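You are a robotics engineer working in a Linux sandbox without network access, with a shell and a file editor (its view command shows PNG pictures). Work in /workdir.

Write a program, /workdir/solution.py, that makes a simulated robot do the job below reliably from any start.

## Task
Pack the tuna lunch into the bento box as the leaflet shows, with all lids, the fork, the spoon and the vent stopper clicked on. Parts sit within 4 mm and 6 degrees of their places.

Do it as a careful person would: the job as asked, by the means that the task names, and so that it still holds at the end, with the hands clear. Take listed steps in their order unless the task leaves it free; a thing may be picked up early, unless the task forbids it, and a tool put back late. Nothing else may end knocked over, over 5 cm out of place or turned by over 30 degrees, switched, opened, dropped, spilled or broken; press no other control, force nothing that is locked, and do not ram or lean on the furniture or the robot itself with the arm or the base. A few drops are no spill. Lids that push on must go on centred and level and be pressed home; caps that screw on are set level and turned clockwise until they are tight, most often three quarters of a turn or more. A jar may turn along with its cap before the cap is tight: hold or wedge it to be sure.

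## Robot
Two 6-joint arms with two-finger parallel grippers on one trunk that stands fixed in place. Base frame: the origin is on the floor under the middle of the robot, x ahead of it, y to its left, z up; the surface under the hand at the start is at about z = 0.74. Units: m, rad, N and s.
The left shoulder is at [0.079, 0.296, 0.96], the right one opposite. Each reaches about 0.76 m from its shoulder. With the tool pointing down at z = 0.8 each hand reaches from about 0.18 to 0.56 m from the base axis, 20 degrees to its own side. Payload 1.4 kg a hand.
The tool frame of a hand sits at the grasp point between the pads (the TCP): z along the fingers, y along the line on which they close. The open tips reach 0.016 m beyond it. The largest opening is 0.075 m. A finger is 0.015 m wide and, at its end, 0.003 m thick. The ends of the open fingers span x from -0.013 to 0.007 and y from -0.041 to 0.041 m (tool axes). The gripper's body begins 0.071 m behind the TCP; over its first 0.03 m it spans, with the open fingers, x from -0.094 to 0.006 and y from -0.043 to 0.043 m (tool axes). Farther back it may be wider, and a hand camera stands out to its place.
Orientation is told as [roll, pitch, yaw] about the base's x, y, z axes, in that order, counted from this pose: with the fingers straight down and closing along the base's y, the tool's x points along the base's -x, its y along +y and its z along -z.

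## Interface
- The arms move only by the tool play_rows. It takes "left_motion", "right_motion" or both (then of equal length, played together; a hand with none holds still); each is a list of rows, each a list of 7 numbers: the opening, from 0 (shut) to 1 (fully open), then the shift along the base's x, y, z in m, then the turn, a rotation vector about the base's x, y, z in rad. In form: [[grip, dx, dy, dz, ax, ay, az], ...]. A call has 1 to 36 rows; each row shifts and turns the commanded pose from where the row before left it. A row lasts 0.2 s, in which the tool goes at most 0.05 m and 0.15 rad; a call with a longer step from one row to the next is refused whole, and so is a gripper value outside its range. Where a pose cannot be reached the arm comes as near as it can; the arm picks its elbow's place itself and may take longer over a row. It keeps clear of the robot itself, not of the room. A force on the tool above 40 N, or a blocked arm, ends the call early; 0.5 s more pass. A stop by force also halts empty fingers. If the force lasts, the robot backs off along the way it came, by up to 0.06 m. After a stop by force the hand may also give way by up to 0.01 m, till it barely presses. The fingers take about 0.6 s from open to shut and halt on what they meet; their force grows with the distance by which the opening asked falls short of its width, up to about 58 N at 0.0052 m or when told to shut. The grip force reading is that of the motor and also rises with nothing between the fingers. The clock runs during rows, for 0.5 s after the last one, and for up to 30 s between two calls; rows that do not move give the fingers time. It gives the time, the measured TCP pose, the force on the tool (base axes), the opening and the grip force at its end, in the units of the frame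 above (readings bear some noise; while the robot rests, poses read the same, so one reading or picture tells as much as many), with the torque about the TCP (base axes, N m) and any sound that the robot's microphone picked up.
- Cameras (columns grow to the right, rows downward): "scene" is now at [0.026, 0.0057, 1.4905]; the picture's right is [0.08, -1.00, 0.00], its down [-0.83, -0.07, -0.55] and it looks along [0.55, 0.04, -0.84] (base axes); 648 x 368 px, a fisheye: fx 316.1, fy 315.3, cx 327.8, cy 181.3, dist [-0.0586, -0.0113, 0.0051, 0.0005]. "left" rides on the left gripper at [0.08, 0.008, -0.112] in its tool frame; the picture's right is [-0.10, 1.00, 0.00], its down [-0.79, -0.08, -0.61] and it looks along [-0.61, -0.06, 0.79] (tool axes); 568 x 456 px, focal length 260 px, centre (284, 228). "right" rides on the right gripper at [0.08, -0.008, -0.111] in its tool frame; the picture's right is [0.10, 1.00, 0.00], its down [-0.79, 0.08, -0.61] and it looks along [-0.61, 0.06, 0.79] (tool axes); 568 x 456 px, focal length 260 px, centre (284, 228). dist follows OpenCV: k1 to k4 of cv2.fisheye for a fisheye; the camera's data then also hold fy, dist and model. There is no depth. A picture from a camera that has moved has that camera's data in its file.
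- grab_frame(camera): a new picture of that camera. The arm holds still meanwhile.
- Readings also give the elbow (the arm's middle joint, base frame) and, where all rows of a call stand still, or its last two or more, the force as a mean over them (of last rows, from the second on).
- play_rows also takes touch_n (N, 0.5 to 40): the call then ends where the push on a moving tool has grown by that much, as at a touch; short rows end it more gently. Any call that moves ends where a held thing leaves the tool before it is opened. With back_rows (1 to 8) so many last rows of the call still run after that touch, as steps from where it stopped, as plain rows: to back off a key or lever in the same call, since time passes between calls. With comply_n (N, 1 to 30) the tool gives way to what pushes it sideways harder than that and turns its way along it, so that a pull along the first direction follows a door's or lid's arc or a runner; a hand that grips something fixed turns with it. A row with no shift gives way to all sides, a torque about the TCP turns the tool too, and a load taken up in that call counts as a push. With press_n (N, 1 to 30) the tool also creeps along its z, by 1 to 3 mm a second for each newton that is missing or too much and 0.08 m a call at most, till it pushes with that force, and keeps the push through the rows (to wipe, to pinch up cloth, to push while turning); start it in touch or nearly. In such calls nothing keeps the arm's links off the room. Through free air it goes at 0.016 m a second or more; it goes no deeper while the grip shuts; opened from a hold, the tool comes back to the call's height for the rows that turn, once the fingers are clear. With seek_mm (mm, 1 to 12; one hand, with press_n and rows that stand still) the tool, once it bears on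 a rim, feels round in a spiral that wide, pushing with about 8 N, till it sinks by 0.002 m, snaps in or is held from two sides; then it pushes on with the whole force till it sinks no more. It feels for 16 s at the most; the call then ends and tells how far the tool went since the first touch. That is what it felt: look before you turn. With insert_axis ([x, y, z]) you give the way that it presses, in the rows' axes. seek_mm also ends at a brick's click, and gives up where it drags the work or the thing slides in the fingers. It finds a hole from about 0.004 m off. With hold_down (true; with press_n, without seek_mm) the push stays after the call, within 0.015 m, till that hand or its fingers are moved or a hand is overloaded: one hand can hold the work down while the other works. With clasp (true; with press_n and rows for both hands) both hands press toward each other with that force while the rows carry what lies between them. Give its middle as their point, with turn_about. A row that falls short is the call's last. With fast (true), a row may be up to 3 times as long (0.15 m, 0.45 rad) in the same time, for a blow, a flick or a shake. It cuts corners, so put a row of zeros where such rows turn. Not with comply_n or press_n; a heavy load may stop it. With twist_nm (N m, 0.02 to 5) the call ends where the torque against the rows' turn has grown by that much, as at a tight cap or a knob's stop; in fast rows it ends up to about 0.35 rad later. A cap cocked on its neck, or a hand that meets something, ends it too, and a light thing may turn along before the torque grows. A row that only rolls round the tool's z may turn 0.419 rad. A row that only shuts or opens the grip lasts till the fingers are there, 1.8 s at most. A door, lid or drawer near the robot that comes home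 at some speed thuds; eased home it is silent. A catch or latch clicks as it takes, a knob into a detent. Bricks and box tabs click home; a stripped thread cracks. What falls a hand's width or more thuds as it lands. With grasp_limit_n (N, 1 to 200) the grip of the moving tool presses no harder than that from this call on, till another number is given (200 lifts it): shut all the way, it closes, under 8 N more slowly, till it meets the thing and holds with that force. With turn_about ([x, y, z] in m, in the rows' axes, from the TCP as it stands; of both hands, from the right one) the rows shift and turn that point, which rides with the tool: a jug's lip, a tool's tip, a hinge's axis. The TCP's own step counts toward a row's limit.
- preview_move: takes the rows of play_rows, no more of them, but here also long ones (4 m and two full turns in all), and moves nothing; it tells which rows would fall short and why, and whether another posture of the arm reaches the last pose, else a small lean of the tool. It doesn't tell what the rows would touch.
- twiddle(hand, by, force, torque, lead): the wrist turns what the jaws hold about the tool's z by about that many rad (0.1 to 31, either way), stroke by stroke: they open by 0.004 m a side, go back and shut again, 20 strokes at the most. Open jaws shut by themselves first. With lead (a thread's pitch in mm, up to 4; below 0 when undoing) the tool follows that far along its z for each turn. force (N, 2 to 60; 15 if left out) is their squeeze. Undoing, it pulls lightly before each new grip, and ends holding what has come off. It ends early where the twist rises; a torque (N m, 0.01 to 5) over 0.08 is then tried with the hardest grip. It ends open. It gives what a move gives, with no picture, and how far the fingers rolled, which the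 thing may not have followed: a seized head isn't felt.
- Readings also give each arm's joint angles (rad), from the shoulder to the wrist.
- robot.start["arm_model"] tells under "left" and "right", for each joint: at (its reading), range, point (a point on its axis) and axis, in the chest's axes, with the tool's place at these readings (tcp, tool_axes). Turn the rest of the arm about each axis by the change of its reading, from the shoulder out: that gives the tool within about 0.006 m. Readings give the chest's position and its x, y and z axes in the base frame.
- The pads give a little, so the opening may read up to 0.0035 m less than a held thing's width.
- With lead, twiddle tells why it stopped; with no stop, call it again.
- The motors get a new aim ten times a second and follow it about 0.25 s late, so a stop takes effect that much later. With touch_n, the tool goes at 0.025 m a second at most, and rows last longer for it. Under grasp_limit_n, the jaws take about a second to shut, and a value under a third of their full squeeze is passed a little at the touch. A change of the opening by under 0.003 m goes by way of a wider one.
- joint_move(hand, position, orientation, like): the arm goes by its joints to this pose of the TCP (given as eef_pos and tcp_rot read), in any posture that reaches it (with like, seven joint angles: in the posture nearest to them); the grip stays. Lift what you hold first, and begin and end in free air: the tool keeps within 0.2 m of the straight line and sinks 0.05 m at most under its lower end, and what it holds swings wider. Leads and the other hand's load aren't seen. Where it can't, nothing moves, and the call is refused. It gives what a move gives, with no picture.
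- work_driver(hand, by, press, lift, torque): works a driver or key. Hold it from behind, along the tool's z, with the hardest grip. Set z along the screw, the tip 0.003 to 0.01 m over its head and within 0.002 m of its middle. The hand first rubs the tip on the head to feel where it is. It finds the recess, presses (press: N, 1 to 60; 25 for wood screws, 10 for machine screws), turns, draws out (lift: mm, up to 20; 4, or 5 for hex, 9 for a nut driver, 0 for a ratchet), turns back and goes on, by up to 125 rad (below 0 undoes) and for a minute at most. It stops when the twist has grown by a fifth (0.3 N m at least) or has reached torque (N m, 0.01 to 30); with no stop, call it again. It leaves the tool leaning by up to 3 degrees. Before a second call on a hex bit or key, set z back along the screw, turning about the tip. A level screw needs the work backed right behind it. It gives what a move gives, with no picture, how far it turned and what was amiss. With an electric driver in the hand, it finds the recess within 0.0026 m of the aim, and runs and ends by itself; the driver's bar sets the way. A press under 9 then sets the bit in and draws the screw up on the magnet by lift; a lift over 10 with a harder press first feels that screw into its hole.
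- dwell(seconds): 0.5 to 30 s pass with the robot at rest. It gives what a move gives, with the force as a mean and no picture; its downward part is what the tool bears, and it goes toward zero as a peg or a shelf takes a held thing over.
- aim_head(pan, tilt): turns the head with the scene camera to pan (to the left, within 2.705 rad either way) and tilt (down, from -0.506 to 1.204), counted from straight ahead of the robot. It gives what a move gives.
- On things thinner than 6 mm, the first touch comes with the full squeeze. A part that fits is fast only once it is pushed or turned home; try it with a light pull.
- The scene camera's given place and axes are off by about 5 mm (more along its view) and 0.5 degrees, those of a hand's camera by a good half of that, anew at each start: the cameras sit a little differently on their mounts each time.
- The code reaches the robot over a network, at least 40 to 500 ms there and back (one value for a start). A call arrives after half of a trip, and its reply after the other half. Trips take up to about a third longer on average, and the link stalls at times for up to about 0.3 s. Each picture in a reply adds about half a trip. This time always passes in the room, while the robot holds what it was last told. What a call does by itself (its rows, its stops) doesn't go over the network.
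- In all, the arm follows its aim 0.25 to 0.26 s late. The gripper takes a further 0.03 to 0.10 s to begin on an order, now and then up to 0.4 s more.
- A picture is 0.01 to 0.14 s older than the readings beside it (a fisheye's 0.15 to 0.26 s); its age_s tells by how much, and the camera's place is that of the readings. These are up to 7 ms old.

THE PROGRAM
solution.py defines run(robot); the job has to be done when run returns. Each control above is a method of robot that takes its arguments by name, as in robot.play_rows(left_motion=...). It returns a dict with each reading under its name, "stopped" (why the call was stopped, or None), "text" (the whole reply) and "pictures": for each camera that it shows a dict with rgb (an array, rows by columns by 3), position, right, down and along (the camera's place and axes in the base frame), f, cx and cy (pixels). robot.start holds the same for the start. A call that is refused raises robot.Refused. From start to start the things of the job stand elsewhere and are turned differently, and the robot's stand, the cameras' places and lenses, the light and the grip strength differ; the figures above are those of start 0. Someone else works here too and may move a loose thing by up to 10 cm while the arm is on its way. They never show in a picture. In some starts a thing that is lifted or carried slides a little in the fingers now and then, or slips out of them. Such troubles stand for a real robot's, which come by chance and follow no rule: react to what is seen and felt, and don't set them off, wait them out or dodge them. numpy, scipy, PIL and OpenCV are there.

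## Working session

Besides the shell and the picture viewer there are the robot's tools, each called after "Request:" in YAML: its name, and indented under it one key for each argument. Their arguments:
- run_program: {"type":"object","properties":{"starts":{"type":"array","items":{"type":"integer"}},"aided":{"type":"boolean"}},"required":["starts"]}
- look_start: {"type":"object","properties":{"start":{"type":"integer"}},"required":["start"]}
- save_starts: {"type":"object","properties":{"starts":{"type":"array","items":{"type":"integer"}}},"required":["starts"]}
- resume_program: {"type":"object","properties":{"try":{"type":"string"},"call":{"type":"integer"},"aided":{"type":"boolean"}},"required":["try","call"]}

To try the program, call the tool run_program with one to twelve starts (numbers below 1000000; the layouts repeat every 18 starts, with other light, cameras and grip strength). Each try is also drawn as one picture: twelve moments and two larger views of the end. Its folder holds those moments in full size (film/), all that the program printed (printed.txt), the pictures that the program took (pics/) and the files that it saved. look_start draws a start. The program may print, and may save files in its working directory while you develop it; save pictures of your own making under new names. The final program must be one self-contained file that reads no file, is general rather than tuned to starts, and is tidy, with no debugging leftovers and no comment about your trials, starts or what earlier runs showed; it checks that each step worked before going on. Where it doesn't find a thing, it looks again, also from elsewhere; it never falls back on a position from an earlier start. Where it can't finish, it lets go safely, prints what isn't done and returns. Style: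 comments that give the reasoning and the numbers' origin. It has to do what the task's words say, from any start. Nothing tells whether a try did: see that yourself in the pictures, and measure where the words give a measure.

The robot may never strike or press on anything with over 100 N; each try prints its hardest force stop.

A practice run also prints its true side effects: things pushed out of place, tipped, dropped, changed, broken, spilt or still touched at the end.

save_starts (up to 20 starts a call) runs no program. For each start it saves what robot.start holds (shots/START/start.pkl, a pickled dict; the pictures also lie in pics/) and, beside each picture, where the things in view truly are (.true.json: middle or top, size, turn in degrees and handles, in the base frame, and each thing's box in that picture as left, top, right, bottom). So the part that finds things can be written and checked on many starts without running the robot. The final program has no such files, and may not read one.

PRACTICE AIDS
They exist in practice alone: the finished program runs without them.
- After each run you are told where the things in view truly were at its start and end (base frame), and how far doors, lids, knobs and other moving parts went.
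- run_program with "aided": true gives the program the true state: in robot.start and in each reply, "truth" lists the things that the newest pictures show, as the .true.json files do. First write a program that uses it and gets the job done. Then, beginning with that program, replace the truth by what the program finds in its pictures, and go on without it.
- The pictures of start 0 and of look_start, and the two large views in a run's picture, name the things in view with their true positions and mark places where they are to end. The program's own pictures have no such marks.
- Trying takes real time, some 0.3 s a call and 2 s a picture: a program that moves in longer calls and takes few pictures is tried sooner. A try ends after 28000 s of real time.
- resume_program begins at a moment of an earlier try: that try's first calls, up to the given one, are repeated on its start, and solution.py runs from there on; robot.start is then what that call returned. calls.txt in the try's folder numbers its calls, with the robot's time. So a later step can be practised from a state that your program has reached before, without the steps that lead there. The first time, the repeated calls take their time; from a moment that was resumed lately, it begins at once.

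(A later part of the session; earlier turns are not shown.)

```bash
cd /workdir && cat src/i_eyes.py
```

```text
# ---------------------------------------------------------------- keeping track of the parts

# Parts that look alike from afar, and those whose two ends differ only in details.
LOOKALIKES = {a: b for pair in [("spoon", "fork"), *[(p, p + " lid") for p in POTS]] for a, b in (pair, pair[::-1])}
TWO_ENDED = ("box", "lid", "long divider", "spoon", "fork")
# The edges of a spoon fit a fork's thin tines fairly well, and those of a pot fit a lid, but not the reverse.
HEAD_START = {"fork": 6, **{p + " lid": 4 for p in POTS}}
# The plainest things are sought first and then blanked out, so that the harder ones can't be mistaken for them.
SEARCH_ORDER = ["box", "lid", "ice pack", "tub lid", "crackers", *[p + " lid" for p in POTS], *POTS,
                "spoon", "fork", "long divider", "tub", "short divider", "stopper"]


def leeway(name, shift, tilt, yaw):
    """A covariance in the part's own axes. A round part's turn about its axis can't be seen, so it is held."""
    return spread(shift, [*np.broadcast_to(tilt, 2), 1e-3 if turns_of(name) == ROUND else yaw])


def print_share(view, name, T):
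    """How much of the middle of a pack's top face is pale print, or None if that face isn't toward the camera."""
    shape = SHAPES[name]
    points = apply(T, [shape.high * [x, y, 1] for x in np.linspace(-0.55, 0.55, 25) for y in np.linspace(-0.25, 0.25, 9)])
    if unit(-T[:3, 3]) @ T[:3, 2] > 0.3:
        saturation = sample(view.hsv[..., 1], view.project(points)[None])
        return np.mean(saturation < np.percentile(saturation, 95) - 0.25)


def filling_sign(view, name, T, hiders):
    """1 if the end of a pot or its lid that faces the camera looks as it should, -1 if not, 0 if that can't be told.

    Chopped filling is grainy (0.0066 and up, against 0.0032 at most for plastic); mayonnaise is paler than its pot.
    """
    facing = unit(-T[:3, 3]) @ T[:3, 2]
    level = 0 if facing < 0 else 0.036 if name in POTS else SHAPES[name].high[2]
    disc = [(x, y, level) for x, y in itertools.product(np.linspace(-0.012, 0.012, 15), repeat=2) if np.hypot(x, y) <= 0.012]
    points = apply(T, disc)
    pixels = view.project(points)[None]
    if abs(facing) < 0.4 or not view.holds(pixels).all() or np.isfinite(cast(hiders, 0 * points, unit(points), norm(points))[0]).any():
        return 0
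    if name.startswith("mayonnaise"):
        filled = np.clip((0.465 - np.median(sample(view.hsv[..., 1], pixels))) / 0.05, -1, 1)
    else:
        light = np.ascontiguousarray(view.hsv[..., 2])
        grain = np.median(np.abs(sample(light - cv2.medianBlur(light, 5), pixels))) / sample(light, pixels).mean()
        filled = np.clip((grain - 0.0048) / 0.0015, -1, 1)
    return filled if name in POTS and facing > 0 else -filled


Glimpse = collections.namedtuple("Glimpse", "view camera hiders")
Option = collections.namedtuple("Option", "merit score kind pose covariance told")


class Eyes:
    """Finds parts from afar by their silhouettes, and measures them closely by their edges."""

    GOOD = 0.3  # share of a shape's edges that a right fit finds: 0.4 to 0.75; wrong ones stay near 0.2

    def __init__(self, robot, belief, arms):
        self.robot, self.belief, self.arms, self.ground = robot, belief, arms, Ground()
        self.tints = {camera: colour_cast(picture) for camera, picture in robot.start["pictures"].items()}
        self.sure, self.fallen, self.wrong, self.views = set(), set(), collections.defaultdict(list), {}
        self.glimpses, self.last_seen, self.seen = {}, {}, set()
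        for hand in HANDS:
            # The fingers in the first picture show how the camera sits on its mount.
            belief.shape[hand] = finger_shape(round(arms[hand].gap / MM, 1))
            self.views[hand] = View(robot.start["pictures"][hand], self.tints[hand])
            fit = Fit(self.views[hand], belief.shape[hand], *belief.covariance((hand, "camera"), hand))
            if fit.score > self.GOOD:
                belief.observe((hand, "camera"), hand, fit.T, fit.information * 0.1)

    def picture(self, camera):
        view = View(self.robot.grab_frame(camera=camera)["pictures"][camera], self.tints[camera])
        if camera == "scene":
            self.belief.head = view.given
        else:
            self.belief.note_reading(camera, view.given @ inv(self.belief.mount[camera]))
            self.belief.note_posture(camera)
        return view

    def _search(self, view, camera, *without, fine=False):
        search = Search(view, self.belief.pose((camera, "camera")), fine)
        for name in set(self.belief.parent) - set(without):
            search.erase(SHAPES[name], self.belief.pose(name))
        return search

    def search(self, camera):
        """Take a picture and seek all parts whose place isn't known."""
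        view = self.picture(camera)
        search = self._search(view, camera)
        self.ground.update(view, search.camera)
        for name in SEARCH_ORDER:
            if name not in self.belief.parent:
                ways = [np.eye(4)] + [stance(name, np.pi / 2, np.pi / 2)] * (name in self.fallen and name in DIVIDERS)
                score, T = search.find(name, self.wrong[name], TABLE + (0.014 if name in CUTLERY else 0.005), ways=ways)
                trace("search", camera, name, score, T)
                if score > 0.25:
                    search.erase(SHAPES[name], T)
                    self.start(name, T)

    def search_box(self):
        """Seek the box anew in the head camera's picture, near where it was; by its lid, once that is on."""
        view, belief = self.picture("scene"), self.belief
        name = "lid" if belief.parent.get("lid") == "box" else "box"
        before = belief.pose(name)
        score, T = Search(view, belief.pose(("scene", "camera"))).find(name, height=before[2, 3], near=before[:3, 3])
        trace("search_box", score, T, before)
        if score > 0.1:
            T = T @ flat(yaw=np.pi * (abs(wrap(yaw_of(T) - yaw_of(before))) > np.pi / 2))
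            self.start("box", T @ inv(before) @ belief.pose("box"))

    def start(self, name, T):
        """Begin with a rough guess of a part's pose."""
        self.glimpses.pop(name, None)
        if name == "box":  # it stands flat on the table, which is what levels the whole estimate
            self.belief.put(name, SHAPES[name], flat(*T[:2, 3], TABLE, yaw_of(T)), leeway(name, [0.008, 0.008, 5e-4], 0.002, 0.04))
        elif name in DIVIDERS:
            self.belief.put(name, SHAPES[name], T, spread([0.01, 0.01, 0.005], [0.05, 0.02, 0.05]))
        else:  # it may lie on a board's edge, leaning by 20 degrees or so
            tilt = 0.04 if name in ("lid", *CUTLERY) else 0.17
            self.belief.put(name, SHAPES[name], T, leeway(name, [0.01, 0.01, 0.007], tilt, 0.1))

    def lose(self, name, wrong=False):
        if wrong:
            self.wrong[name].append(self.belief.pose(name)[:3, 3])
        elif name in self.belief.parent:
            self.last_seen[name] = np.r_[self.belief.pose(name)[:2, 3], TABLE]
        self.belief.forget(name)
        self.sure.discard(name)

    def look(self, hand, *wanted, also=(), margin=8):
        """Take a picture with a hand's camera and measure what it shows. True if all wanted parts are seen.

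        `margin` is the lead over its rivals that a part's first fit needs in order to be believed.
        """
        view, belief, seen = self.picture(hand), self.belief, set()
        self.seen = seen
        camera = inv(belief.pose((hand, "camera")))
        spare = []
        for name in set(belief.parent) - {"box", "stopper", *wanted, *self.fallen}:
            points = apply(camera @ belief.pose(name), SHAPES[name].corners)
            if name not in self.sure and view.holds(view.project(points)).all() and norm(points.mean(0)) < 0.3:
                spare.append((norm(points.mean(0)), name))
        names = ["box"] * ("box" not in wanted and "box" in self.sure and "lid" not in wanted)
        for name in [*names, *also, *wanted, *[name for _, name in sorted(spare)[:2]]]:
            if name in self.sure:
                seen |= {name} if self._track(view, hand, name, name in wanted) else set()
            elif name in belief.parent and self._identify(view, hand, name, name in wanted, margin if name in wanted else 15):
                seen.add(name)
        self.ground.update(view, belief.pose((hand, "camera")))
        trace_look(self, view, hand, wanted, seen)
        return seen >= set(wanted)

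    def _hiders(self, hand, *without, tool=None):
        """The grippers and all other parts, in the frame of a hand's camera; with `tool`, from that pose."""
        belief = self.belief
        camera = inv(belief.pose((hand, "camera")))
        there = camera if tool is None else camera @ belief.pose(hand) @ inv(tool)
        things = [(SHAPES[n], (camera if belief.parent[n] == hand else there) @ belief.pose(n))
                  for n in belief.parent if n not in without]
        for other, arm in self.arms.items():
            if other == hand or arm.held:
                T = (camera if other == hand else there) @ belief.pose(other)
                things += [(finger_shape(round(arm.gap / MM)), T)] + [(BODY, T)] * (other != hand)
        return things

    def camera_at(self, hand, tool):
        return tool @ inv(self.belief.pose(hand)) @ self.belief.pose((hand, "camera"))

    def shown(self, hand, tool, name):
        """The length of a part's edges that the hand's camera would see from a pose."""
        seen = inv(self.camera_at(hand, tool)) @ self.belief.pose(name)
        return visible_edges(self.views[hand], SHAPES[name], seen, self._hiders(hand, name, tool=tool))["weight"].sum() * 3 * MM

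    def in_sight(self, hand, tool, points):
        """Which of these points the hand's camera would see from a pose, and from near enough."""
        seen = apply(inv(self.camera_at(hand, tool)), points)
        shown = (seen[:, 2] > 0.05) & (norm(seen) < 0.42) & self.views[hand].holds(self.views[hand].project(seen), 25)
        rays = seen[shown]
        shown[shown] = np.isinf(cast(self._hiders(hand, tool=tool), 0 * rays, unit(rays), norm(rays))[0])
        return shown

    def _take(self, hand, name, fit):
        # Neighbouring edge points share their errors, and the model itself is good to 0.3 mm only.
        error = np.linalg.inv(fit.information * 0.15 + np.eye(6) * 1e-3) + spread(0.3 * MM, 0.002)
        if turns_of(name) == ROUND:
            error[3:, 3:] += np.outer(fit.T[:3, 2], fit.T[:3, 2]) * 10
        self.belief.observe((hand, "camera"), name, fit.T, np.linalg.inv(error))

    def _track(self, view, hand, name, wanted):
        """Measure a part that is known already. If it has shifted, blame the part and not the arm."""
        belief, hiders = self.belief, self._hiders(hand, name)
        T, covariance = belief.covariance((hand, "camera"), name)
        fit = Fit(view, SHAPES[name], T, covariance + spread(0.5 * MM, 0.002), hiders)
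        trace("track", name, fit.score, fit.length, getattr(fit, "surprise", 0))
        if fit.length < (0.01 if wanted else 0.15):
            return False
        if fit.score < self.GOOD + 0.08 or fit.surprise > 3.5:
            held, starts = belief.parent[name] in HANDS, [T]
            slack = (leeway(name, 0.005, 0.12, 0.06) if held else
                     leeway(name, [0.006, 0.006, 0], 0, 0.05) if name == "box" else leeway(name, 0.005, 0.05, 0.1))
            if held and fit.score < self.GOOD + 0.08:
                # It may have slid down between the pads by 2 cm, or swung about them.
                camera = inv(belief.pose((hand, "camera")))
                tool = camera @ belief.pose(belief.parent[name])
                starts += [shifted(T, camera[:3, 2] * -by) for by in (0.009, 0.018)]
                starts += [twist(np.r_[0, 0, 0, tool[:3, 1] * by], apply(tool, PAD)) @ T for by in (-0.3, 0.3)]
            axes = np.kron(np.eye(2), T[:3, :3])
            start, other = max(((S, Fit(view, SHAPES[name], S, covariance + axes @ slack @ axes.T, hiders)) for S in starts),
                               key=lambda o: o[1].merit - 2 * (o[0] is not T))
            trace("again", name, other.score, other.length, start is not T)
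            if other.score > max(fit.score + 0.06 * (fit.surprise < 3.5) - 0.02, self.GOOD):
                belief.loosen(name, slack * (1 if start is T else 9))
                fit = other
        if name == "long divider" and belief.parent[name] != "box" and fit.score > self.GOOD:
            # Only its ribs tell its ends apart, and they don't show from every side.
            other = Fit(view, SHAPES[name], fit.T @ flat(yaw=np.pi), spread(1.5 * MM, 0.01), hiders)
            trace("ends", fit.merit, other.merit)
            if other.merit > fit.merit + 8:
                parent, fit = belief.parent[name], other
                T = inv(belief.pose(parent)) @ belief.pose(name) @ flat(yaw=np.pi)
                belief.put(name, SHAPES[name], T, spread(2 * MM, 0.02), parent)
        if fit.score > self.GOOD:
            self._take(hand, name, fit)
        return fit.score > self.GOOD

    def _judge(self, kind, T, covariance, glimpses):
        """Fit a guess to one picture after another. The covariance is in the base's axes."""
        merit, scores, told = 0.0, [], kind not in POTS
        for view, camera, hiders in glimpses:
            axes = np.kron(np.eye(2), camera[:3, :3].T)
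            fit = Fit(view, SHAPES[kind], inv(camera) @ T, axes @ covariance @ axes.T, hiders)
            scores.append(fit.score)
            merit += max(fit.merit, 0) + HEAD_START.get(kind, 0)
            if fit.score > self.GOOD:
                T = camera @ fit.T
                covariance = np.linalg.inv(np.linalg.inv(covariance) + 0.1 * axes.T @ fit.information @ axes) + spread(MM, 0.01)
                share = print_share(view, kind, fit.T) if kind in ("ice pack", "crackers") else None
                merit += 0 if share is None else 150 * (min(share, 0.2) - 0.08)
                sign = filling_sign(view, kind, fit.T, hiders) if kind.removesuffix(" lid") in POTS else 0
                merit, told = merit + 14 * sign, told or sign > 0.5
        merit += 2 * (np.abs(np.sin(2 * tilt_of(T))) < 0.4)  # things mostly come to rest on a face
        merit -= 3 * (T[2, 2] < -0.5 and kind not in self.fallen and kind != "stopper")  # and are laid out upright
        return Option(merit, scores[0], kind, T, covariance, told)

    def _identify(self, view, hand, name, wanted, margin):
        """Close looks at a new part: which of two lookalikes is it, which way up and which way round?"""
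        belief, shape, guess = self.belief, SHAPES[name], self.belief.pose(name)
        search = self._search(view, hand, name, LOOKALIKES.get(name), fine=name == "stopper")
        glimpses, earlier = self.glimpses.pop(name, ([], []))
        glimpses = [Glimpse(view, search.camera, self._hiders(hand, name)), *glimpses[:2]]
        axes = np.kron(np.eye(2), search.camera[:3, :3])
        covariance = axes @ belief.covariance((hand, "camera"), name)[1] @ axes.T
        place, level = apply(guess, shape.middle * [0, 0, 1]), max(apply(guess, shape.corners)[:, 2].min(), TABLE)
        options = [self._judge(o.kind, o.pose, o.covariance + spread(2 * MM, 0.03), glimpses) for o in earlier]
        for kind in {name, LOOKALIKES.get(name, name)} - self.sure:
            for k in range(1 + (name in TWO_ENDED)):
                T = flat(*place[:2], level, yaw_of(guess) + k * np.pi)
                T = search.match(SHAPES[kind], T, 22)[1] if shape.radius < 0.07 else T
                options.append(self._judge(kind, T, covariance, glimpses))
        if wanted and name != "box" and (name in self.fallen or name == "stopper" or max(o.score for o in options) < 0.45):
            # In the box it may lie on top of other things, so its distance is in doubt.
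            raised = "box" in belief.parent and SHAPES["box"].distance(apply(inv(belief.pose("box")), [[*place[:2], TABLE]])) < 0.03
            ray = np.r_[unit(place - search.camera[:3, 3]), 0, 0, 0]
            covariance = spread(3 * MM, 0.12) + np.outer(ray, ray) * (0.015 if raised else 0.008) ** 2
            for T in search.tumbled(name, place, TABLE + np.array([0.005, 0.035, 0.065][:3 if raised else 1])):
                options += [self._judge(name, B, covariance, glimpses) for B in flips(name, T)]
        best = max(options, key=lambda o: o.merit)
        if best.kind in TWO_ENDED:  # the other way round gets its try from the best fit so far
            options.append(self._judge(best.kind, best.pose @ flat(yaw=np.pi), best.covariance + spread(2 * MM, 0.02), glimpses))
        elif best.kind in POTS and not best.told:
            options.append(self._judge(best.kind, flipped(best.kind, best.pose, 0), best.covariance + spread(MM, 0.02), glimpses))
        options.sort(key=lambda o: -o.merit)
        options = [o for k, o in enumerate(options) if not any(
            o.kind == p.kind and alike(o.kind, o.pose, p.pose, 0.5) for p in options[:k])]
        trace("identify", name, [(o.kind[-4:], round(tilt_of(o.pose) / DEG), round(o.score, 2), round(o.merit, 1)) for o in options[:5]])
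        best, lead = options[0], options[0].merit - max([o.merit for o in options[1:]], default=-99)
        if best.score < self.GOOD + 0.08 or lead * best.told < margin * min(shape.radius / 0.025, 1):
            if wanted:
                self.glimpses = {name: (glimpses, options[:4])}
            return False
        if best.kind != name:
            if best.kind in belief.parent:
                self.start(name, belief.pose(best.kind))
            else:
                self.lose(name)
        self.start(best.kind, best.pose)
        self.sure.add(best.kind)
        fit = Fit(view, SHAPES[best.kind], inv(search.camera) @ best.pose, axes.T @ best.covariance @ axes, glimpses[0].hiders)
        if fit.score > self.GOOD:
            self._take(hand, best.kind, fit)
        self.rest_on_ground(best.kind)
        return best.kind == name

    def rest_on_ground(self, name):
        """A part that seems to stand or lie about level on the table or a board does so exactly."""
        shape, T = SHAPES[name], self.belief.pose(name)
        middle, tilt = apply(T, shape.middle), np.round(tilt_of(T) / (np.pi / 2)) * np.pi / 2
        if name in ("box", *CUTLERY, *DIVIDERS) or abs(tilt_of(T) - tilt) > 0.5 * DEG + 0.002 / shape.radius:
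            return
        T = twist(np.r_[0, 0, 0, unit(np.cross(UP, T[:3, 2])) * (tilt - tilt_of(T))], middle) @ T
        foot = apply(T, shape.corners)[:, 2].min()
        level = TABLE + 0.01 * (foot > TABLE + 0.005)
        known = abs(foot - level) < 0.003 and abs(self.ground.height(middle) - level) < 0.005
        information = np.diag([0, 0, known / 1e-3, 100, 100, 0]) ** 2
        information[3:, 3:] -= 1e4 * np.sin(tilt) ** 2 * np.outer(T[:3, 2], T[:3, 2])  # on its side it may have rolled
        self.belief.observe(None, name, shifted(T, UP * (level - foot)), information)
```

```bash
cd /workdir && sed -n 1,300p src/j_job.py
```

```text
# ---------------------------------------------------------------- the job

class Job:
    PATIENCE = 3600  # s, about three times what the job takes

    def __init__(self, robot):
        self.robot, self.belief = robot, Belief(robot.start)
        self.arms = {hand: Arm(robot, self.belief, hand) for hand in HANDS}
        self.eyes = Eyes(robot, self.belief, self.arms)
        self.done, self.shunned, self.clicked, self.pressed = [], [], set(), set()

    # -------------------------------------------------------- getting about

    def floor(self, arm):
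        """The height above which a hand and its load pass over everything."""
        belief = self.belief
        tops = [apply(belief.pose(n), SHAPES[n].corners)[:, 2].max() for n in belief.parent if n != arm.held]
        return max(tops + [TABLE + 0.062]) + (0.035 if arm.held else 0.025)

    def park(self, arm):
        if not arm.parked:
            arm.travel(Arm.PARKED[arm.hand], self.floor(arm), None if arm.held else 0.05)
            arm.parked = True

    def go(self, arm, T, opening=None):
        """Travel to a pose; the other arm makes way first."""
        for other in self.arms.values():
            if other is not arm:
                self.park(other)
        arm.travel(T, self.floor(arm), opening)

    def viewpoints(self, hand, point, distance, turn_by=0.0):
        """Reachable poses from which the hand's camera sees a point; first those about `turn_by` off the arm's direction."""
        arm = self.arms[hand]
        ahead = apply(self.belief.mount[hand], unit(np.array([0, -0.3, 1])) * distance)  # clear of the fingers
        toward = point - arm.kinematics.foot
        choices = np.array(list(itertools.product(np.arange(-120, 121, 10) * DEG, np.arange(-20, 61, 10) * DEG, (1, 1.2, 1.5))))
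        tools = np.array([hand_pose(point, np.arctan2(toward[1], toward[0]) + yaw, lean) @ flat(*-ahead * scale)
                          for yaw, lean, scale in choices])
        bulk = arm.bulk() @ tools[:, :3, :3].transpose(0, 2, 1) + tools[:, None, :3, 3]
        rise = np.maximum(self.floor(arm) - bulk[..., 2].min(1), 0)[:, None] * UP
        tools[:, :3, 3] += rise
        room = self.belief.reach(hand, tools)[1]
        cost = (np.abs(choices - [turn_by, 0, 1]) @ [1, 1, 2.4]) + np.exp(-room / 0.1) + 5 * rise[:, 2]
        order = np.argsort(cost)
        return tools[order[((room > 0.06) & (room_clearance(bulk + rise[:, None]).min(1) > 0.025))[order]]]

    def nearest_hand(self, point):
        return "left" if point[1] > 0 else "right"

    def inspect(self, name, turn_by=0.0, hand=None, **options):
        """Go to where a part can be seen well, and measure it."""
        shape = SHAPES[name]
        middle = apply(self.belief.pose(name), shape.middle)
        arm = self.arms[hand or self.nearest_hand(middle)]
        tools = self.viewpoints(arm.hand, middle, 0.18 + 0.5 * shape.radius, turn_by)[:150:5]
        if not len(tools):
            return False
        shown = np.array([self.eyes.shown(arm.hand, T, name) for T in tools])
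        self.go(arm, tools[np.argmax(shown >= 0.7 * shown.max())], None if arm.held else WIDEST)
        return self.eyes.look(arm.hand, name, **options)

    def examine(self, name):
        """Look at a part from one side after another until it is made out."""
        for turn_by, margin in ((0.0, 8), (0.9, 5), (-0.9, 0)):
            if name in self.belief.parent and self.inspect(name, turn_by, margin=margin):
                return True
        return False

    def survey(self):
        for arm in self.arms.values():
            self.park(arm)
        self.eyes.search("scene")

    def locate(self, name):
        """Make sure that there is a guess of where a part lies: from near where it fell, from the head, from the hands."""
        belief, eyes = self.belief, self.eyes
        if name not in belief.parent and name in eyes.fallen and name in eyes.last_seen:
            hand = self.nearest_hand(eyes.last_seen[name])
            for T in self.viewpoints(hand, eyes.last_seen[name], 0.28)[:1]:
                self.go(self.arms[hand], T, WIDEST)
                eyes.search(hand)
            trace_truth(name)
        if name not in belief.parent:
            self.survey()
        if name not in belief.parent:
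            self.scan(name)
        if name not in belief.parent:
            eyes.wrong[name].clear()
            raise Trouble("it is nowhere to be seen")

    def scan(self, name):
        """Look over the table, each time from where most is seen of the places at which the part may be."""
        belief, eyes = self.belief, self.eyes
        places = np.array([p for p in eyes.ground.points[::6, ::6].reshape(-1, 3) if within_reach(p)])
        from_head = places - belief.pose(("scene", "camera"))[:3, 3]
        hidden = cast([(SHAPES[n], belief.pose(n)) for n in belief.parent], places - from_head, unit(from_head), norm(from_head))[0]
        chance = (0.15 + np.isfinite(hidden)) * (0.05 + np.exp(-norm(places - eyes.last_seen.get(name, [0.4, 0.2, TABLE])) / 0.15))
        options = []
        for x, y in itertools.product((0.25, 0.42, 0.6), np.arange(-0.45, 0.7, 0.16)):
            hand = self.nearest_hand((x, y))
            tools = self.viewpoints(hand, np.array([x, y, TABLE]), 0.26)
            options += [(hand, T) for T in tools[::len(tools) // 16 + 1]]
        shows = np.array([eyes.in_sight(hand, T, places) for hand, T in options])
        for _ in range(14):
            if name not in belief.parent:
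                k = np.argmax(shows @ chance)
                chance[shows[k]] *= 0.1
                self.go(self.arms[options[k][0]], options[k][1], WIDEST)
                eyes.search(options[k][0])

    def calibrate(self):
        """Each hand looks at the box from several sides. That tells the box's place and the arms' errors."""
        self.robot.aim_head(pan=0.0, tilt=1.05)
        self.locate("box")
        for hand, turn_by in itertools.product(HANDS, (0.0, -1.1, 1.1)):
            if not self.inspect("box", turn_by, hand) and "box" in self.eyes.sure:
                self.refind_box()
        if "box" not in self.eyes.sure:
            self.eyes.lose("box")
            raise Trouble("it can't be made out")

    def refind_box(self):
        """Look for the box where it was, and then from the head. What is in it or on it goes with it."""
        belief, before = self.belief, self.belief.pose("box")
        hands = sorted(HANDS, key=lambda hand: (bool(self.arms[hand].held), hand != self.nearest_hand(before[:3, 3])))
        for anew in (False, True):
            for arm in self.arms.values():
                self.park(arm)
            if anew:
                self.eyes.search_box()
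            belief.loosen("box", leeway("box", [0.003, 0.003, 0], 0, 0.02))
            if any(self.inspect("box", turn_by, hand) for hand in hands for turn_by in (0.0, 0.9)):
                return
        self.eyes.start("box", before)

    # -------------------------------------------------------- one part

    def route(self, name):
        legs = Route(self.belief, self.eyes.ground, name, self.shunned).find()
        trace("route", name, legs and [(l.hand, l.kind, round(np.arccos(-l.grasp[2, 2]) / DEG), (l.pose @ l.grasp)[:3, 3], round(l.opening * 1000), l.short) for l in legs])
        return legs

    def fetch(self, name):
        """Find a part, look at it closely and pick it up."""
        belief, eyes = self.belief, self.eyes
        self.locate(name)
        if name not in eyes.sure and not self.examine(name):
            if name in belief.parent:
                eyes.lose(name, wrong=True)
            raise Trouble("it isn't where it seemed to be")
        if name in DIVIDERS:  # from the grasp it is seen edge-on, which leaves its place lengthwise in doubt
            self.inspect(name, 0.8)
        for _ in range(4):
            legs = self.route(name)
            if not legs:
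                # One picture leaves the distance, and so the height, in doubt.
                if not (self.inspect(name, 1.0) | self.inspect(name, -1.0)):
                    eyes.lose(name)
                    raise Trouble("it has gone from its place")
                legs = self.route(name)
            if not legs:
                eyes.lose(name)
                raise Trouble("no way was found to take it to its place")
            leg, planned = legs[0], belief.pose(name)
            if leg.kind == DRAG:
                return self.drag(name, (leg.pose - planned)[:3, 3])
            arm, grasp = self.arms[leg.hand], inv(planned) @ leg.pose @ leg.grasp
            self.go(arm, self.before_grasp(name, planned @ grasp), leg.opening)
            if not eyes.look(leg.hand, name):
                eyes.lose(name)
                raise Trouble("it has gone from its place")
            if norm(difference(belief.pose(name), planned) * [1, 1, 1, 0.05, 0.05, 0.05]) < 0.005:
                break
        tool = belief.pose(name) @ grasp
        self.shunned.append((leg.hand, tool, 0.7))
        way, depth = self.way_in(name, tool)
        arm.creep(tool, depth + np.array([0.009, 0.004]), way, 1.2 * MM)
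        # Only 6 mm at first, so that fingers which land on the part press it lightly.
        for left in sorted({max(depth - 0.006, 0), 0}, reverse=True):
            if arm.feel(shifted(tool, way * left), way, 0.0012 + 0.002 * (left > 0)) > 0.0035:
                raise Trouble("the fingers met something")
        if name in DIVIDERS and abs(grasp[2, 1]) > 0.7:  # lying flat, it is only 3 mm high
            arm.feel(shifted(tool, -UP * 0.004))
        trace("at grasp", difference(arm.tool(), tool) * SHOW)
        self.take(arm, name)
        self.shunned.pop()
        self.pressed.discard(name)
        eyes.fallen.discard(name)
        return None

    def way_in(self, name, tool):
        """The direction along which the fingers slide over a part, and how far they go beyond its top."""
        way, corners = unit(UP - tool[:3, 1] * tool[2, 1]), gripper(WIDEST).corners
        top = (apply(self.belief.pose(name), SHAPES[name].corners) @ way).max()
        return way, top - (apply(tool, corners[corners[:, 2] >= 0]) @ way).min()

    def before_grasp(self, name, tool):
        way, depth = self.way_in(name, tool)
        return shifted(tool, way * (depth + 0.015))

    def take(self, arm, name):
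        """Shut the fingers on a part. It comes to lie flat against them and midway between them."""
        belief, T = self.belief, inv(arm.tool()) @ self.belief.pose(name)
        if turns_of(name) >= 4:  # it is named anew so that the fingers close along its y
            step = 1e-6 if turns_of(name) == ROUND else np.pi / 2
            T = T @ flat(yaw=step * np.round(np.arctan2(-T[1, 0], T[1, 1]) / step))
        width, across = grasp_width(name, inv(T)), T[:3, 1 + np.argmax(np.abs(T[1, 1:3]))]
        across = across * np.sign(across[1])
        askew = np.arccos(min(across[1], 1))
        if name in DIVIDERS and askew > 7 * DEG and width < 0.01 and not self.holder():
            # Squeezed askew it would jam in its stand, so it is first drawn out with a light grip.
            arm.set_fingers(0.0, 8)
            arm.glide(shifted(arm.tool(), UP * 0.018), free=False)
        arm.set_fingers(0.0, HOLDS[name].force)
        trace("gap", name, arm.gap, T)
        if not width - 0.004 < arm.gap < width + (0.001 if name in DIVIDERS else 0.003):
            if not self.holder():
                self.eyes.lose(name)
            arm.set_fingers(arm.gap + 0.012)
            raise Trouble("the fingers didn't close on it properly")
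        T = twist(np.r_[0, 0, 0, unit(np.cross(across, [0, 1, 0])) * askew], PAD * 0.5) @ T
        T[1, 3] = -T[1, 2] * SHAPES[name].high[2] / 2
        axes = np.kron(np.eye(2), T[:3, :3].T)
        belief.put(name, SHAPES[name], T, axes @ spread([0.0012, 0.0004, 0.0012], [0.012, 0.03, 0.012]) @ axes.T, arm.hand)
        arm.held, arm.held_gap = name, arm.gap

    def let_go(self, arm, opening, parent=None, away=UP):
        name, belief = arm.held, self.belief
        arm.held = None
        if belief.parent[name] == arm.hand:
            belief.attach(name, parent)
            belief.loosen(name, leeway(name, 0.001, 0.02, 0.015))
        arm.set_fingers(opening)
        arm.glide(shifted(arm.tool(), away * 0.04))

    def put_down(self, arm, leg):
        name = arm.held
        self.go(arm, shifted(leg.pose, UP * 0.015) @ inv(arm.in_hand()))
        self.belief.loosen(name, leeway(name, 0.001, 0.02, 0.01))
        self.eyes.look(arm.hand, name)
        tool = leg.pose @ inv(arm.in_hand())
        arm.creep(tool, (0.012,), within=0.002)
        arm.feel(shifted(tool, -UP * 0.012))  # the map may have taken the table for a board
        arm.nudge(arm.tool(), free=False)
        self.let_go(arm, leg.opening)
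        if tilt_of(leg.pose) > 3 * DEG:  # it has settled on its own
            self.eyes.sure.discard(name)
            self.eyes.fallen.add(name)

    def hand_over(self, giver, leg, taking):
        name, taker, belief = giver.held, self.arms[taking.hand], self.belief

        def tool(back=0.0):
            return belief.pose(name) @ taking.grasp @ flat(z=-back)

        self.go(giver, leg.pose @ inv(giver.in_hand()))
        self.shunned.append((taker.hand, tool(), 0.7))
        taker.travel(tool(0.1), self.floor(taker), taking.opening)
        try:
            for back in (0.07, 0.045):
                taker.glide(tool(back))
                belief.loosen(name, leeway(name, 0.001, 0.02, 0.01))
                self.eyes.look(taker.hand, name)
            taker.creep(tool(), (0.035, 0.02, 0.008, 0.0), -tool()[:3, 2])
            trace("taker", difference(taker.tool(), tool()) * SHOW, taker.force)
            if norm((taker.tool() - tool())[:3, 3]) > 0.005:
                raise Trouble("the other hand couldn't get at it")
            self.take(taker, name)
        except Trouble:
            taker.glide(taker.tool() @ flat(z=-0.08))
            raise
        self.shunned.pop()
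        self.let_go(giver, leg.opening, away=-giver.tool()[:3, 2])
        giver.glide(giver.tool() @ flat(z=-0.04))
        self.park(giver)

    def offset(self, name):
        """Shift and turn of a part from its seat, in the seat's axes."""
        seat = SEATS[name]
        T = inv(self.belief.pose(seat.base) @ seat.pose) @ self.belief.pose(name)
        step = 2 * np.pi / seat.turns
        yaw = yaw_of(T) if seat.turns == ROUND else step * np.round(yaw_of(T) / step)
        return difference(T @ flat(yaw=-yaw), np.eye(4))

    def in_seat(self, name):
        """Whether a part is seen to sit in its place, by stricter measures than the task's 4 mm and 6 degrees."""
        if name not in self.eyes.sure or SEATS[name].base not in self.belief.parent:
            return False
        offset, seat = self.offset(name), SEATS[name]
        # A lid that rides on the rim with one side leans by its skirt's height over its width.
        lean = 0.55 * seat.entry / (SHAPES[name].high - SHAPES[name].low)[:2].max() + 0.3 * DEG
        return (norm(offset[:2]) < 0.003 and abs(offset[2]) < 0.003 and abs(offset[5]) < 4 * DEG
                and norm(offset[3:5]) < (min(lean, 5 * DEG) if seat.clicks else 4.5 * DEG))

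    def sight(self, arm, tool, name, rank):
        """Measure what a held lid is to cover from a little way off, since the lid hides it from above."""
        options, size = [], SHAPES[arm.held].radius
```

```bash
cd /workdir && sed -n 301,600p src/j_job.py; cat src/z_head.txt
```

```text
        for angle, distance in itertools.product(np.arange(12) * np.pi / 6, (0.6 * size + 0.02, size + 0.045)):
            T = shifted(tool, distance * np.array([np.cos(angle), np.sin(angle), 0]))
            if self.belief.reach(arm.hand, T)[1] > 0.06 and arm.room(T) > 0.012:
                options.append((self.eyes.shown(arm.hand, T, name) * (1 - 2 * distance), T))
        found = not options
        for _, T in sorted(options, key=lambda o: -o[0])[3 * rank::2][:2]:
            self.go(arm, T)
            if self.eyes.look(arm.hand, name):
                return True
            found |= "box" in self.eyes.seen  # in the box's shade a pot may not show, but it goes with the box
        return found

    def watch(self, arm, lowest):
        """Bring the free hand's camera to the side of a held divider, which its own hand sees only edge-on."""
        other = next(a for a in self.arms.values() if a is not arm)
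        shape, plate, floor = SHAPES[arm.held], self.belief.pose(arm.held), self.floor(other)
        middle = apply(plate, shape.middle)
        holder = [np.concatenate(both) for both in zip(arm.skeleton(arm.tool()), arm.skeleton(lowest))]
        options = []
        for rank, T in enumerate(self.viewpoints(other.hand, middle - UP * 0.02, 0.25)[::2]):
            sight_line = middle - self.eyes.camera_at(other.hand, T)[:3, 3]
            facing = min(abs(unit(sight_line) @ plate[:3, 1]), 0.7)
            if facing > 0.3 and len(options) < 60 and other.apart([T], holder) > 0.035:
                options.append((facing * self.eyes.shown(other.hand, T, arm.held) / norm(sight_line) / (300 + rank), T))
        for _, T in sorted(options, key=lambda o: -o[0])[:12]:
            if other.apart(other.path(T, floor), holder) > 0.025:
                other.travel(T, floor, WIDEST)
                return other
        return None

    def seat_pose(self, name):
        """The short divider spans from the box's slot to the long divider's, which has 1.4 mm of play lengthwise."""
        if name != "short divider" or "long divider" not in self.eyes.sure:
            return SEATS[name].pose
        play = np.clip(self.offset("long divider")[0], -0.0014, 0.0014)
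        return flat(play / 2) @ SEATS[name].pose @ flat(yaw=play / 0.09)

    def seat(self, arm, leg):
        """Bring the held part over its seat, feel it in past each of its guides, and let go."""
        name, belief, eyes = arm.held, self.belief, self.eyes
        seat, planned, clicks = SEATS[name], arm.in_hand(), arm.clicks
        spin = inv(belief.pose(seat.base) @ seat.pose) @ leg.pose
        rim = max(TABLE + SHAPES["box"].high[2] - leg.pose[2, 3], seat.entry)
        covers, aside, watcher = name.endswith("lid"), np.eye(4), None
        guides = ["long divider"] * (name == "short divider")

        def tool_at(height):
            return belief.pose(seat.base) @ self.seat_pose(name) @ spin @ aside @ flat(z=height) @ inv(arm.in_hand())

        def height():
            return self.offset(name)[2]

        def aim():
            belief.loosen(name, leeway(name, [0.0007, 0.0001, 0.0007], [0.002, 0.015], 0.001) if name in DIVIDERS
                          else leeway(name, 0.0007, 0.015, 0.005))
            if watcher:
                eyes.look(watcher.hand, name, also=guides)
            if not eyes.look(arm.hand, name, *[seat.base] * (not covers), also=guides):
                if name in eyes.seen:
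                    self.refind_box()
                raise Trouble(("its seat" if name in eyes.seen else "it") + " can't be seen")
            trace("aimed", self.offset(name) * SHOW)
            if norm(difference(arm.in_hand(), planned) * [1, 1, 1, 0.05, 0.05, 0.05]) > 0.006:
                raise Trouble("it has slid in the fingers")

        def caught(guide):
            """A plate that lands on one end swivels in the fingers and is hardly felt, so look."""
            belief.loosen(name, leeway(name, [0.0005, 0.0001, 0.001], [0.002, 0.02], 0.001))
            eyes.look(watcher.hand, name)
            trace("watched", self.offset(name) * SHOW)
            return height() + abs(self.offset(name)[4]) * SHAPES[name].high[0] > guide - 0.0012

        def goes_in():
            for guide in (rim, seat.entry) if name in DIVIDERS else (seat.entry,):
                if height() > guide - 0.002:
                    arm.creep(tool_at(guide), [d for d in (0.012, 0.007) if guide + d < height()] + [0.003])
                    trace("creep", self.offset(name) * SHOW)
                    short = arm.feel(tool_at(guide - 0.005), near=0.002)
                    trace("probe", guide * 1000, self.offset(name) * SHOW, arm.force)
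                    if short > 0.003 and arm.clicks == clicks or watcher and caught(guide):
                        return False
            while arm.clicks == clicks and height() > leg.short + 0.001:
                goal = max(height() - 0.012, leg.short - 0.001)
                short = arm.feel(tool_at(goal), near=0.002)
                trace("down", goal * 1000, self.offset(name) * SHOW, arm.force)
                if short > 0.002 or goal < leg.short:
                    break
            if seat.clicks and arm.clicks == clicks and height() < 0.004:
                self.push_home(arm, tool_at(height() - 0.001), (6, 10))
            return arm.clicks > clicks or height() < leg.short + (0.006 if name in DIVIDERS else 0.003)

        for attempt in range(12):
            if attempt % 4 == 0:
                belief.loosen("box", leeway("box", [0.0007, 0.0007, 0], 0, 0.003))
                if covers and not self.sight(arm, tool_at(rim + 0.026), seat.base, attempt // 4):
                    self.refind_box()
                    raise Trouble("what it goes on can't be seen")
                if watcher is None:
                    self.go(arm, tool_at(rim + 0.02))
                    watcher = self.watch(arm, tool_at(0)) if name in DIVIDERS else None
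                    trace("watcher", watcher and watcher.tool())
                else:
                    arm.glide(tool_at(rim + 0.02))
                aim()
            # Each further try is made at the next point of a sunflower pattern round the aim.
            # A divider has room lengthwise, so for it the pattern is one of shift and turn across its slots.
            a, b = 0.0007 * np.sqrt(attempt) * np.array([np.cos(2.4 * attempt), np.sin(2.4 * attempt)])
            aside = flat(0, 0.7 * a, 0, 0.7 * b / SHAPES[name].radius) if watcher else flat(a, b)
            if attempt % 4 or rim > seat.entry + 0.005:
                arm.glide(tool_at((seat.entry if height() < rim - 0.002 or name not in DIVIDERS else rim) + 0.016))
                aim()
            if goes_in():
                break
            belief.loosen("box", leeway("box", [0.0015, 0.0015, 0], 0, 0.008))  # it is light, and slides at a touch
        else:
            arm.glide(tool_at(rim + 0.02))
            raise Trouble("it won't go in")
        arm.nudge(arm.tool(), free=False)
        self.let_go(arm, leg.opening, seat.base)
        if watcher:
            eyes.look(watcher.hand, name)
        self.verify(arm, name, arm.clicks > clicks)

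    def verify(self, arm, name, clicked):
        """See where a part has come to rest. Only a part that is centred and level can click."""
        belief, seat = self.belief, SEATS[name]
        belief.loosen("box", leeway("box", [0.0015, 0.0015, 0], 0, 0.008))
        if clicked:
            self.clicked.add(name)
            T = inv(belief.pose(seat.base)) @ belief.pose(name)
            T = seat.pose @ flat(yaw=yaw_of(inv(seat.pose) @ T) - self.offset(name)[5])
            belief.put(name, SHAPES[name], T, leeway(name, 0.0003, 0.002, 0.002), seat.base)
        else:
            belief.loosen(name, leeway(name, [0.001, 0.001, 0.003], 0.02, 0.01))
        seen = self.eyes.look(arm.hand, name)
        for turn_by in (0.0, 0.9):
            if not clicked and not (seen and self.in_seat(name)):
                belief.loosen(name, leeway(name, 0.002, 0.03, 0.02))
                seen = self.inspect(name, turn_by, arm.hand)
        trace("seated", name, clicked, seen, self.in_seat(name), self.offset(name) * SHOW)
        trace_truth(name)
        if not clicked and not seen:
            self.eyes.lose(name)
            raise Trouble("it can't be seen in its place")

    def push_home(self, arm, tool, pushes):
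        """Push ever harder (N) until a click is heard."""
        clicks = arm.clicks
        for push in pushes:
            stopped = arm.follow([tool], free=False, push=push)
            trace("pushed", push, arm.clicks - clicks, difference(arm.tool(), tool) * SHOW, arm.force)
            if stopped or arm.clicks > clicks or arm.aside(tool) > 0.006:
                break

    def touch_top(self, name, push, shift=np.zeros(3)):
        """Set the tips of the shut fingers on a part, with the arm and posture that yield least to a push (N)."""
        belief, closed = self.belief, gripper(0.0)
        top = np.array([-0.021 * (name in CUTLERY), 0, SHAPES[name].high[2]])
        things = [(SHAPES[n], belief.pose(n)) for n in belief.parent if n != name]
        tools = np.array([hand_pose((0, 0, 0), yaw * DEG, lean * DEG) for yaw in range(0, 360, 15) for lean in range(-20, 51, 10)])
        tools[:, :3, 3] = [-(closed.corners @ T[:3, :3].T)[np.argsort(closed.corners @ T[2, :3])[:4]].mean(0) for T in tools]
        options = []
        for hand, arm in self.arms.items():
            placed = np.array([shifted(T, apply(belief.pose(name), top)) for T in tools])
            q, room = belief.reach(hand, placed)
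            room = np.minimum(room, belief.reach(hand, np.array([shifted(T, shift) for T in placed]))[1])
            for k in np.flatnonzero((room > 0.05) & (q[:, 2] > 15 * DEG)):
                give = norm(difference(arm.kinematics.chain(q[k] + arm.yielding(q[k], push))[0], placed[k])[:3])
                cost = give * 250 / push + np.exp(-room[k] / 0.1) + 0.3 * abs(q[k, 5])
                options.append((cost + sum(c for h, P, c in self.shunned if h == hand and norm((P - placed[k]).ravel()) < 0.5), hand, k))
        for _, hand, k in sorted(options):
            T = shifted(tools[k], apply(belief.pose(name), top))
            if all(closed.clearance(P, things) > 0.003 and body_room(belief, hand, P, closed.swollen) > BODY_MARGIN
                   for P in (shifted(T, -UP * 0.003), shifted(T, shift))):
                break
        else:
            raise Trouble("no fingertip can get on top of it")
        arm = self.arms[hand]
        trace("touch_top", name, hand, T)
        self.shunned.append((hand, T, 0.3))
        self.go(arm, shifted(T, UP * 0.03), 0.04)
        if not self.eyes.look(hand, name) and not (belief.parent[name] and "box" in self.eyes.seen):
            self.refind_box() if belief.parent[name] else self.eyes.lose(name)
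            raise Trouble("it can't be seen in its place")
        arm.set_fingers(0.0)
        T = shifted(tools[k], apply(belief.pose(name), top))
        arm.creep(T, (0.012, 0.005), within=0.001)
        arm.feel(shifted(T, -UP * 0.004))
        return arm, T

    def lift_off(self, arm):
        arm.nudge(arm.tool(), free=False, stride=0.02)
        T = arm.tool()
        arm.glide(shifted(T, UP * 0.02))
        arm.opening = 0.05
        arm.glide(shifted(T, UP * 0.04))

    def drag(self, name, shift):
        """Draw a low part along the table with the fingertips."""
        arm = self.touch_top(name, 5, shift)[0]
        arm.follow(arm.line(shifted(arm.tool(), shift), 0.004), free=False, push=5)
        trace("dragged", shift * 1000, arm.force)
        self.lift_off(arm)
        self.eyes.start(name, shifted(self.belief.pose(name), shift))
        self.eyes.sure.discard(name)

    def press(self, name):
        """Press a part home. The two large lids snap at about 20 N, the small parts at under 5 N."""
        most = 35 if name in ("lid", "tub lid") else 15
        clicks = {hand: arm.clicks for hand, arm in self.arms.items()}
        arm, T = self.touch_top(name, most)
        self.pressed.add(name)
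        if arm.clicks == clicks[arm.hand]:
            self.push_home(arm, shifted(T, -UP * 0.002), range(10, most + 1, 5))
        self.lift_off(arm)
        self.verify(arm, name, arm.clicks > clicks[arm.hand])

    def holder(self):
        return next((arm for arm in self.arms.values() if arm.held), None)

    def step(self, name):
        """Do the next thing that a part needs."""
        holder = self.holder()
        if "box" not in self.eyes.sure:
            self.calibrate()
        elif not holder:
            (self.press if self.in_seat(name) and name not in self.pressed else self.fetch)(name)
        else:
            legs = self.route(name)
            if not legs:
                raise Trouble("no way was found to go on")
            if legs[0].kind == HAND_OVER:
                self.hand_over(holder, *legs[:2])
            else:
                (self.seat if legs[0].kind == SEAT else self.put_down)(holder, legs[0])

    def note_slip(self, arm):
        name, arm.held = arm.held, None
        if self.belief.parent[name] == arm.hand:
            self.belief.attach(name, None)
            trace("fell from", self.belief.pose(name))
            self.eyes.lose(name)
            self.eyes.fallen.add(name)
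            trace_checkpoint(self, "fallen " + name)

    def pack(self, name):
        """Work on a part until it sits in its place. False if that doesn't come about."""
        self.shunned, troubles = [], 0
        for _ in range(40):
            if name in self.clicked or not SEATS[name].clicks and not self.holder() and self.in_seat(name):
                self.belief.attach(name, SEATS[name].base)
                return True
            if troubles > 10 or max(arm.clock for arm in self.arms.values()) > self.PATIENCE:
                break
            try:
                self.step(name)
            except (Trouble, self.robot.Refused, np.linalg.LinAlgError) as trouble:
                print(f"{name}: {trouble}")
                trace("TROUBLE", name, str(trouble))
                troubles += 1
                if isinstance(trouble, Slipped):
                    self.note_slip(trouble.arm)
        return False

    def give_up(self, arm):
        """Set down what a hand holds: on a free spot, or else gently on whatever is below it."""
        legs = Route(self.belief, self.eyes.ground, arm.held).down()
        if legs:
            return self.put_down(arm, legs[0])
        for _ in range(20):
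            if arm.feel(shifted(arm.tool(), -UP * 0.01)) > 0.004:
                break
        return self.let_go(arm, arm.gap + 0.01)

    def run(self):
        for name in SEATS:
            if name not in self.done:
                trace_checkpoint(self, name)
                if not self.pack(name):
                    break  # the later steps build on this one
                self.done.append(name)
        for arm in sorted(self.arms.values(), key=lambda arm: not arm.held):
            for action in [self.give_up] * bool(arm.held) + [self.park]:
                try:
                    action(arm)
                except (Trouble, self.robot.Refused) as trouble:
                    print(f"{arm.hand} arm: {trouble}")
        left = [name for name in SEATS if name not in self.done]
        print("Not done: " + ", ".join(left) if left else "The lunch is packed.")


def run(robot):
    Job(robot).run()
"""Packs the tuna lunch into the bento box, in the leaflet's order.

The head camera finds the parts roughly by colour and silhouette. The hands' cameras then fit each
part's edges to a model of its shape, and one Kalman filter turns these fits into the true poses of
the parts and the errors of the arms. For each part a planner picks a hand and a grasp, with a
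stop on the table or a change of hands where one grasp can't do it. The part is measured once more
in the fingers over its seat, felt in, and checked by its click or by a new picture.
"""
```

```bash
cd /workdir && cp -r src src_014 && ls runs/014_start52/ | head -40 && cat build.py && cat devhead.py devtail.py 2>/dev/null | head -220
```

```text
calls.txt
ck_0.pkl
ck_104.pkl
ck_147.pkl
ck_169.pkl
ck_67.pkl
film
film.png
log.pkl
pics
printed.txt
solution.py
trace.txt
"""build.py [dev [resume=path] [stop=name]] | final"""
import sys,glob,re
src=''.join(open(f).read() for f in sorted(glob.glob('/workdir/src/[a-y]*.py')))
o=dict(a.split('=',1) for a in sys.argv[2:])
if sys.argv[1]=='dev': src+='\nRESUME=%r;STOP=%r\n'%(o.get('resume') and '/workdir/'+o['resume'],o.get('stop'))+open('/workdir/devtail.py').read()
else: src=open('/workdir/src/z_head.txt').read()+re.sub(r'(?m)^ *trace\w*\(.*\n','',src)
compile(src,'solution.py','exec');open('/workdir/solution.py','w').write(src)


# ================= development only =================
import pickle,time,os,traceback,resource
_T=open('trace.txt','w');_L=open('log.pkl','wb');_S=dict(failed=[],calls=0,t0=time.time(),time=0,truth={},pic=0)
np.set_printoptions(linewidth=250,suppress=True,precision=1)
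def _f(a):
    if isinstance(a,np.ndarray) and a.shape==(4,4): return '<%s %s>'%(a[:3,3]*1000,np.degrees(Rotation.from_matrix(a[:3,:3]).as_euler('xyz')))
    if isinstance(a,(float,np.floating)): return '%.3f'%a
    if isinstance(a,np.ndarray) and a.shape==(3,) and 0.7<a[2]<1.2 and abs(a[0])<1: return str(np.round(a*1000).astype(int))
    if isinstance(a,(list,tuple)): return '('+' '.join(map(_f,a))+')'
    return str(a)
def trace(*a): print('%d'%_S['calls'],*map(_f,a),file=_T,flush=True)
SHOW=np.array([1e3,1e3,1e3,57.3,57.3,57.3])
_NAME={'bento box':'box','tuna salad tub':'tub','salad tub lid':'tub lid','cracker pack':'crackers','bento lid':'lid','lunch fork':'fork','lunch spoon':'spoon','vent stopper':'stopper'}
def trace_truth(name):
    t=_S['truth']
    if name in t and 'box' in t:
        b=t['box'];T=inv(flat(*b['centre'][:2],TABLE,b['yaw']*DEG))
        trace('truth',name,apply(T,t[name]['centre'])*1000,'yaw %.1f'%(wrap((t[name]['yaw']-b['yaw'])*DEG)/DEG),{k:v for k,v in t[name].items() if k not in('name','centre','yaw','size','box','call')},'age',_S['calls']-t[name]['call'],'box',b['centre'],b['yaw'])
def trace_move(arm,q,free,push): pickle.dump(('move',dict(call=_S['calls'],hand=arm.hand,q=q,got=arm.belief.q[arm.hand],cmd=arm.kinematics.angles(arm.command)[0],way=arm.way,free=free,push=push,bias=arm.bias,held=arm.held),{}),_L)
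def trace_reply(arm,r):
    x=[l for l in r['text'].split('\n') if l and not l.startswith(('left_','right_','chest','head','time','left joints allow','right joints allow','truth','stops so far'))]
    if x: trace('reply',arm.hand,' / '.join(x)[:150].replace('the force on the tool changed by as much as was asked; the commanded pose now lies on the row\'s line, as far along as the tool got','touch'))
def trace_look(eyes,view,hand,wanted,seen):
    B=eyes.belief;C=inv(B.pose((hand,'camera')))
    pickle.dump(('look',dict(call=_S['calls'],pic=_S['pic'],hand=hand,wanted=wanted,seen=seen,tint=eyes.tints[hand],gap=eyes.arms[hand].gap,tool=C@B.pose(hand),camera=inv(C),W={n:C@B.pose(n) for n in B.parent}),{}),_L);_L.flush()
    trace('look',hand,'pic',_S['pic'],wanted,'MISSING' if set(wanted)-seen else '')
_BK=('x','P','slots','parent','nominal','q','way','mount','q_seen','head');_AK=('command','bias','way','gap','opening','held','held_gap','parked','clicks')
def trace_checkpoint(job,name):
    trace('=====',name,'sim %.0f real %.0f cpu %.0f'%(_S['time'],time.time()-_S['t0'],time.process_time()))
    e=job.eyes;pickle.dump(dict(B={k:getattr(job.belief,k) for k in _BK},A={h:{k:getattr(a,k) for k in _AK} for h,a in job.arms.items()},E=(e.tints,e.sure,dict(e.wrong),np.packbits(e.ground.board),np.packbits(e.ground.bare),e.fallen,e.last_seen),done=job.done,clicked=job.clicked,calls=_S['calls'],start=_S['start'],pic=_S['pic']),open('ck_%d.pkl'%_S['calls'],'wb'))
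class _Rec:
    def __init__(s,r): s.r=r;s.start=r.start;s.Refused=r.Refused
    def __getattr__(s,n):
        f=getattr(s.r,n)
        def g(**k):
            if time.time()-_S['t0']>2700 or _S['calls']>1400: raise RuntimeError('dev cap')
            r=f(**k);_S['calls']+=1;_S['time']=r.get('time_s',_S['time']);_S['pic']+=n=='grab_frame';pickle.dump((n,k,r),_L)
            for t in r.get('truth') or []: _S['truth'][_NAME.get(t['name'],t['name'])]=dict(t,call=_S['calls'])
            return r
        return g
def run(robot):
    robot=_Rec(robot)
    if RESUME:
        c=pickle.load(open(RESUME,'rb'));robot.start=c['start'];_S.update(calls=c['calls'],pic=c['pic'])
    _S['start']=robot.start;pickle.dump(('start',{},robot.start),_L);job=Job(robot)
    if RESUME:
        B=job.belief;B.__dict__.update(c['B']);B.shape.update({n:SHAPES[n] for n in B.nominal})
        for h,a in c['A'].items(): job.arms[h].__dict__.update(a)
        e=job.eyes;e.tints,e.sure,w,b,b2=c["E"][:5];e.fallen,e.last_seen=c["E"][5:] or (set(),{});e.wrong.update(w);e.ground.board,e.ground.bare=[np.unpackbits(x)[:250*560].reshape(250,560)>0 for x in(b,b2)];job.done=c['done'];job.clicked=c.get('clicked',set())
    if STOP:
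        for n in list(SEATS)[list(SEATS).index(STOP)+1:]: job.done.append(n)
    global print;print=lambda *a,**k:__builtins__['print'](*a,**k) if k and isinstance(__builtins__,dict) else __import__('builtins').print(*a,**k) if k else None
    try: job.run()
    except Exception: trace(traceback.format_exc());print(traceback.format_exc()[-300:],flush=True)
    trace('END','sim %.0f real %.0f cpu %.0f'%(_S['time'],time.time()-_S['t0'],time.process_time()),'MB',resource.getrusage(0).ru_maxrss//1024);_L.flush()
_pack=Job.pack
def _pack2(s,name):
    if SEATS[name].base not in s.belief.parent and SEATS[name].base!='box' or SEATS[name].base in _S.setdefault('failed',[]): trace('SKIPPED',name);_S['failed'].append(name);return True
    ok=_pack(s,name)
    if not ok: trace('FAILED',name);_S['failed'].append(name)
    return ok or not(s.holder() or name in DIVIDERS)
Job.pack=_pack2
```

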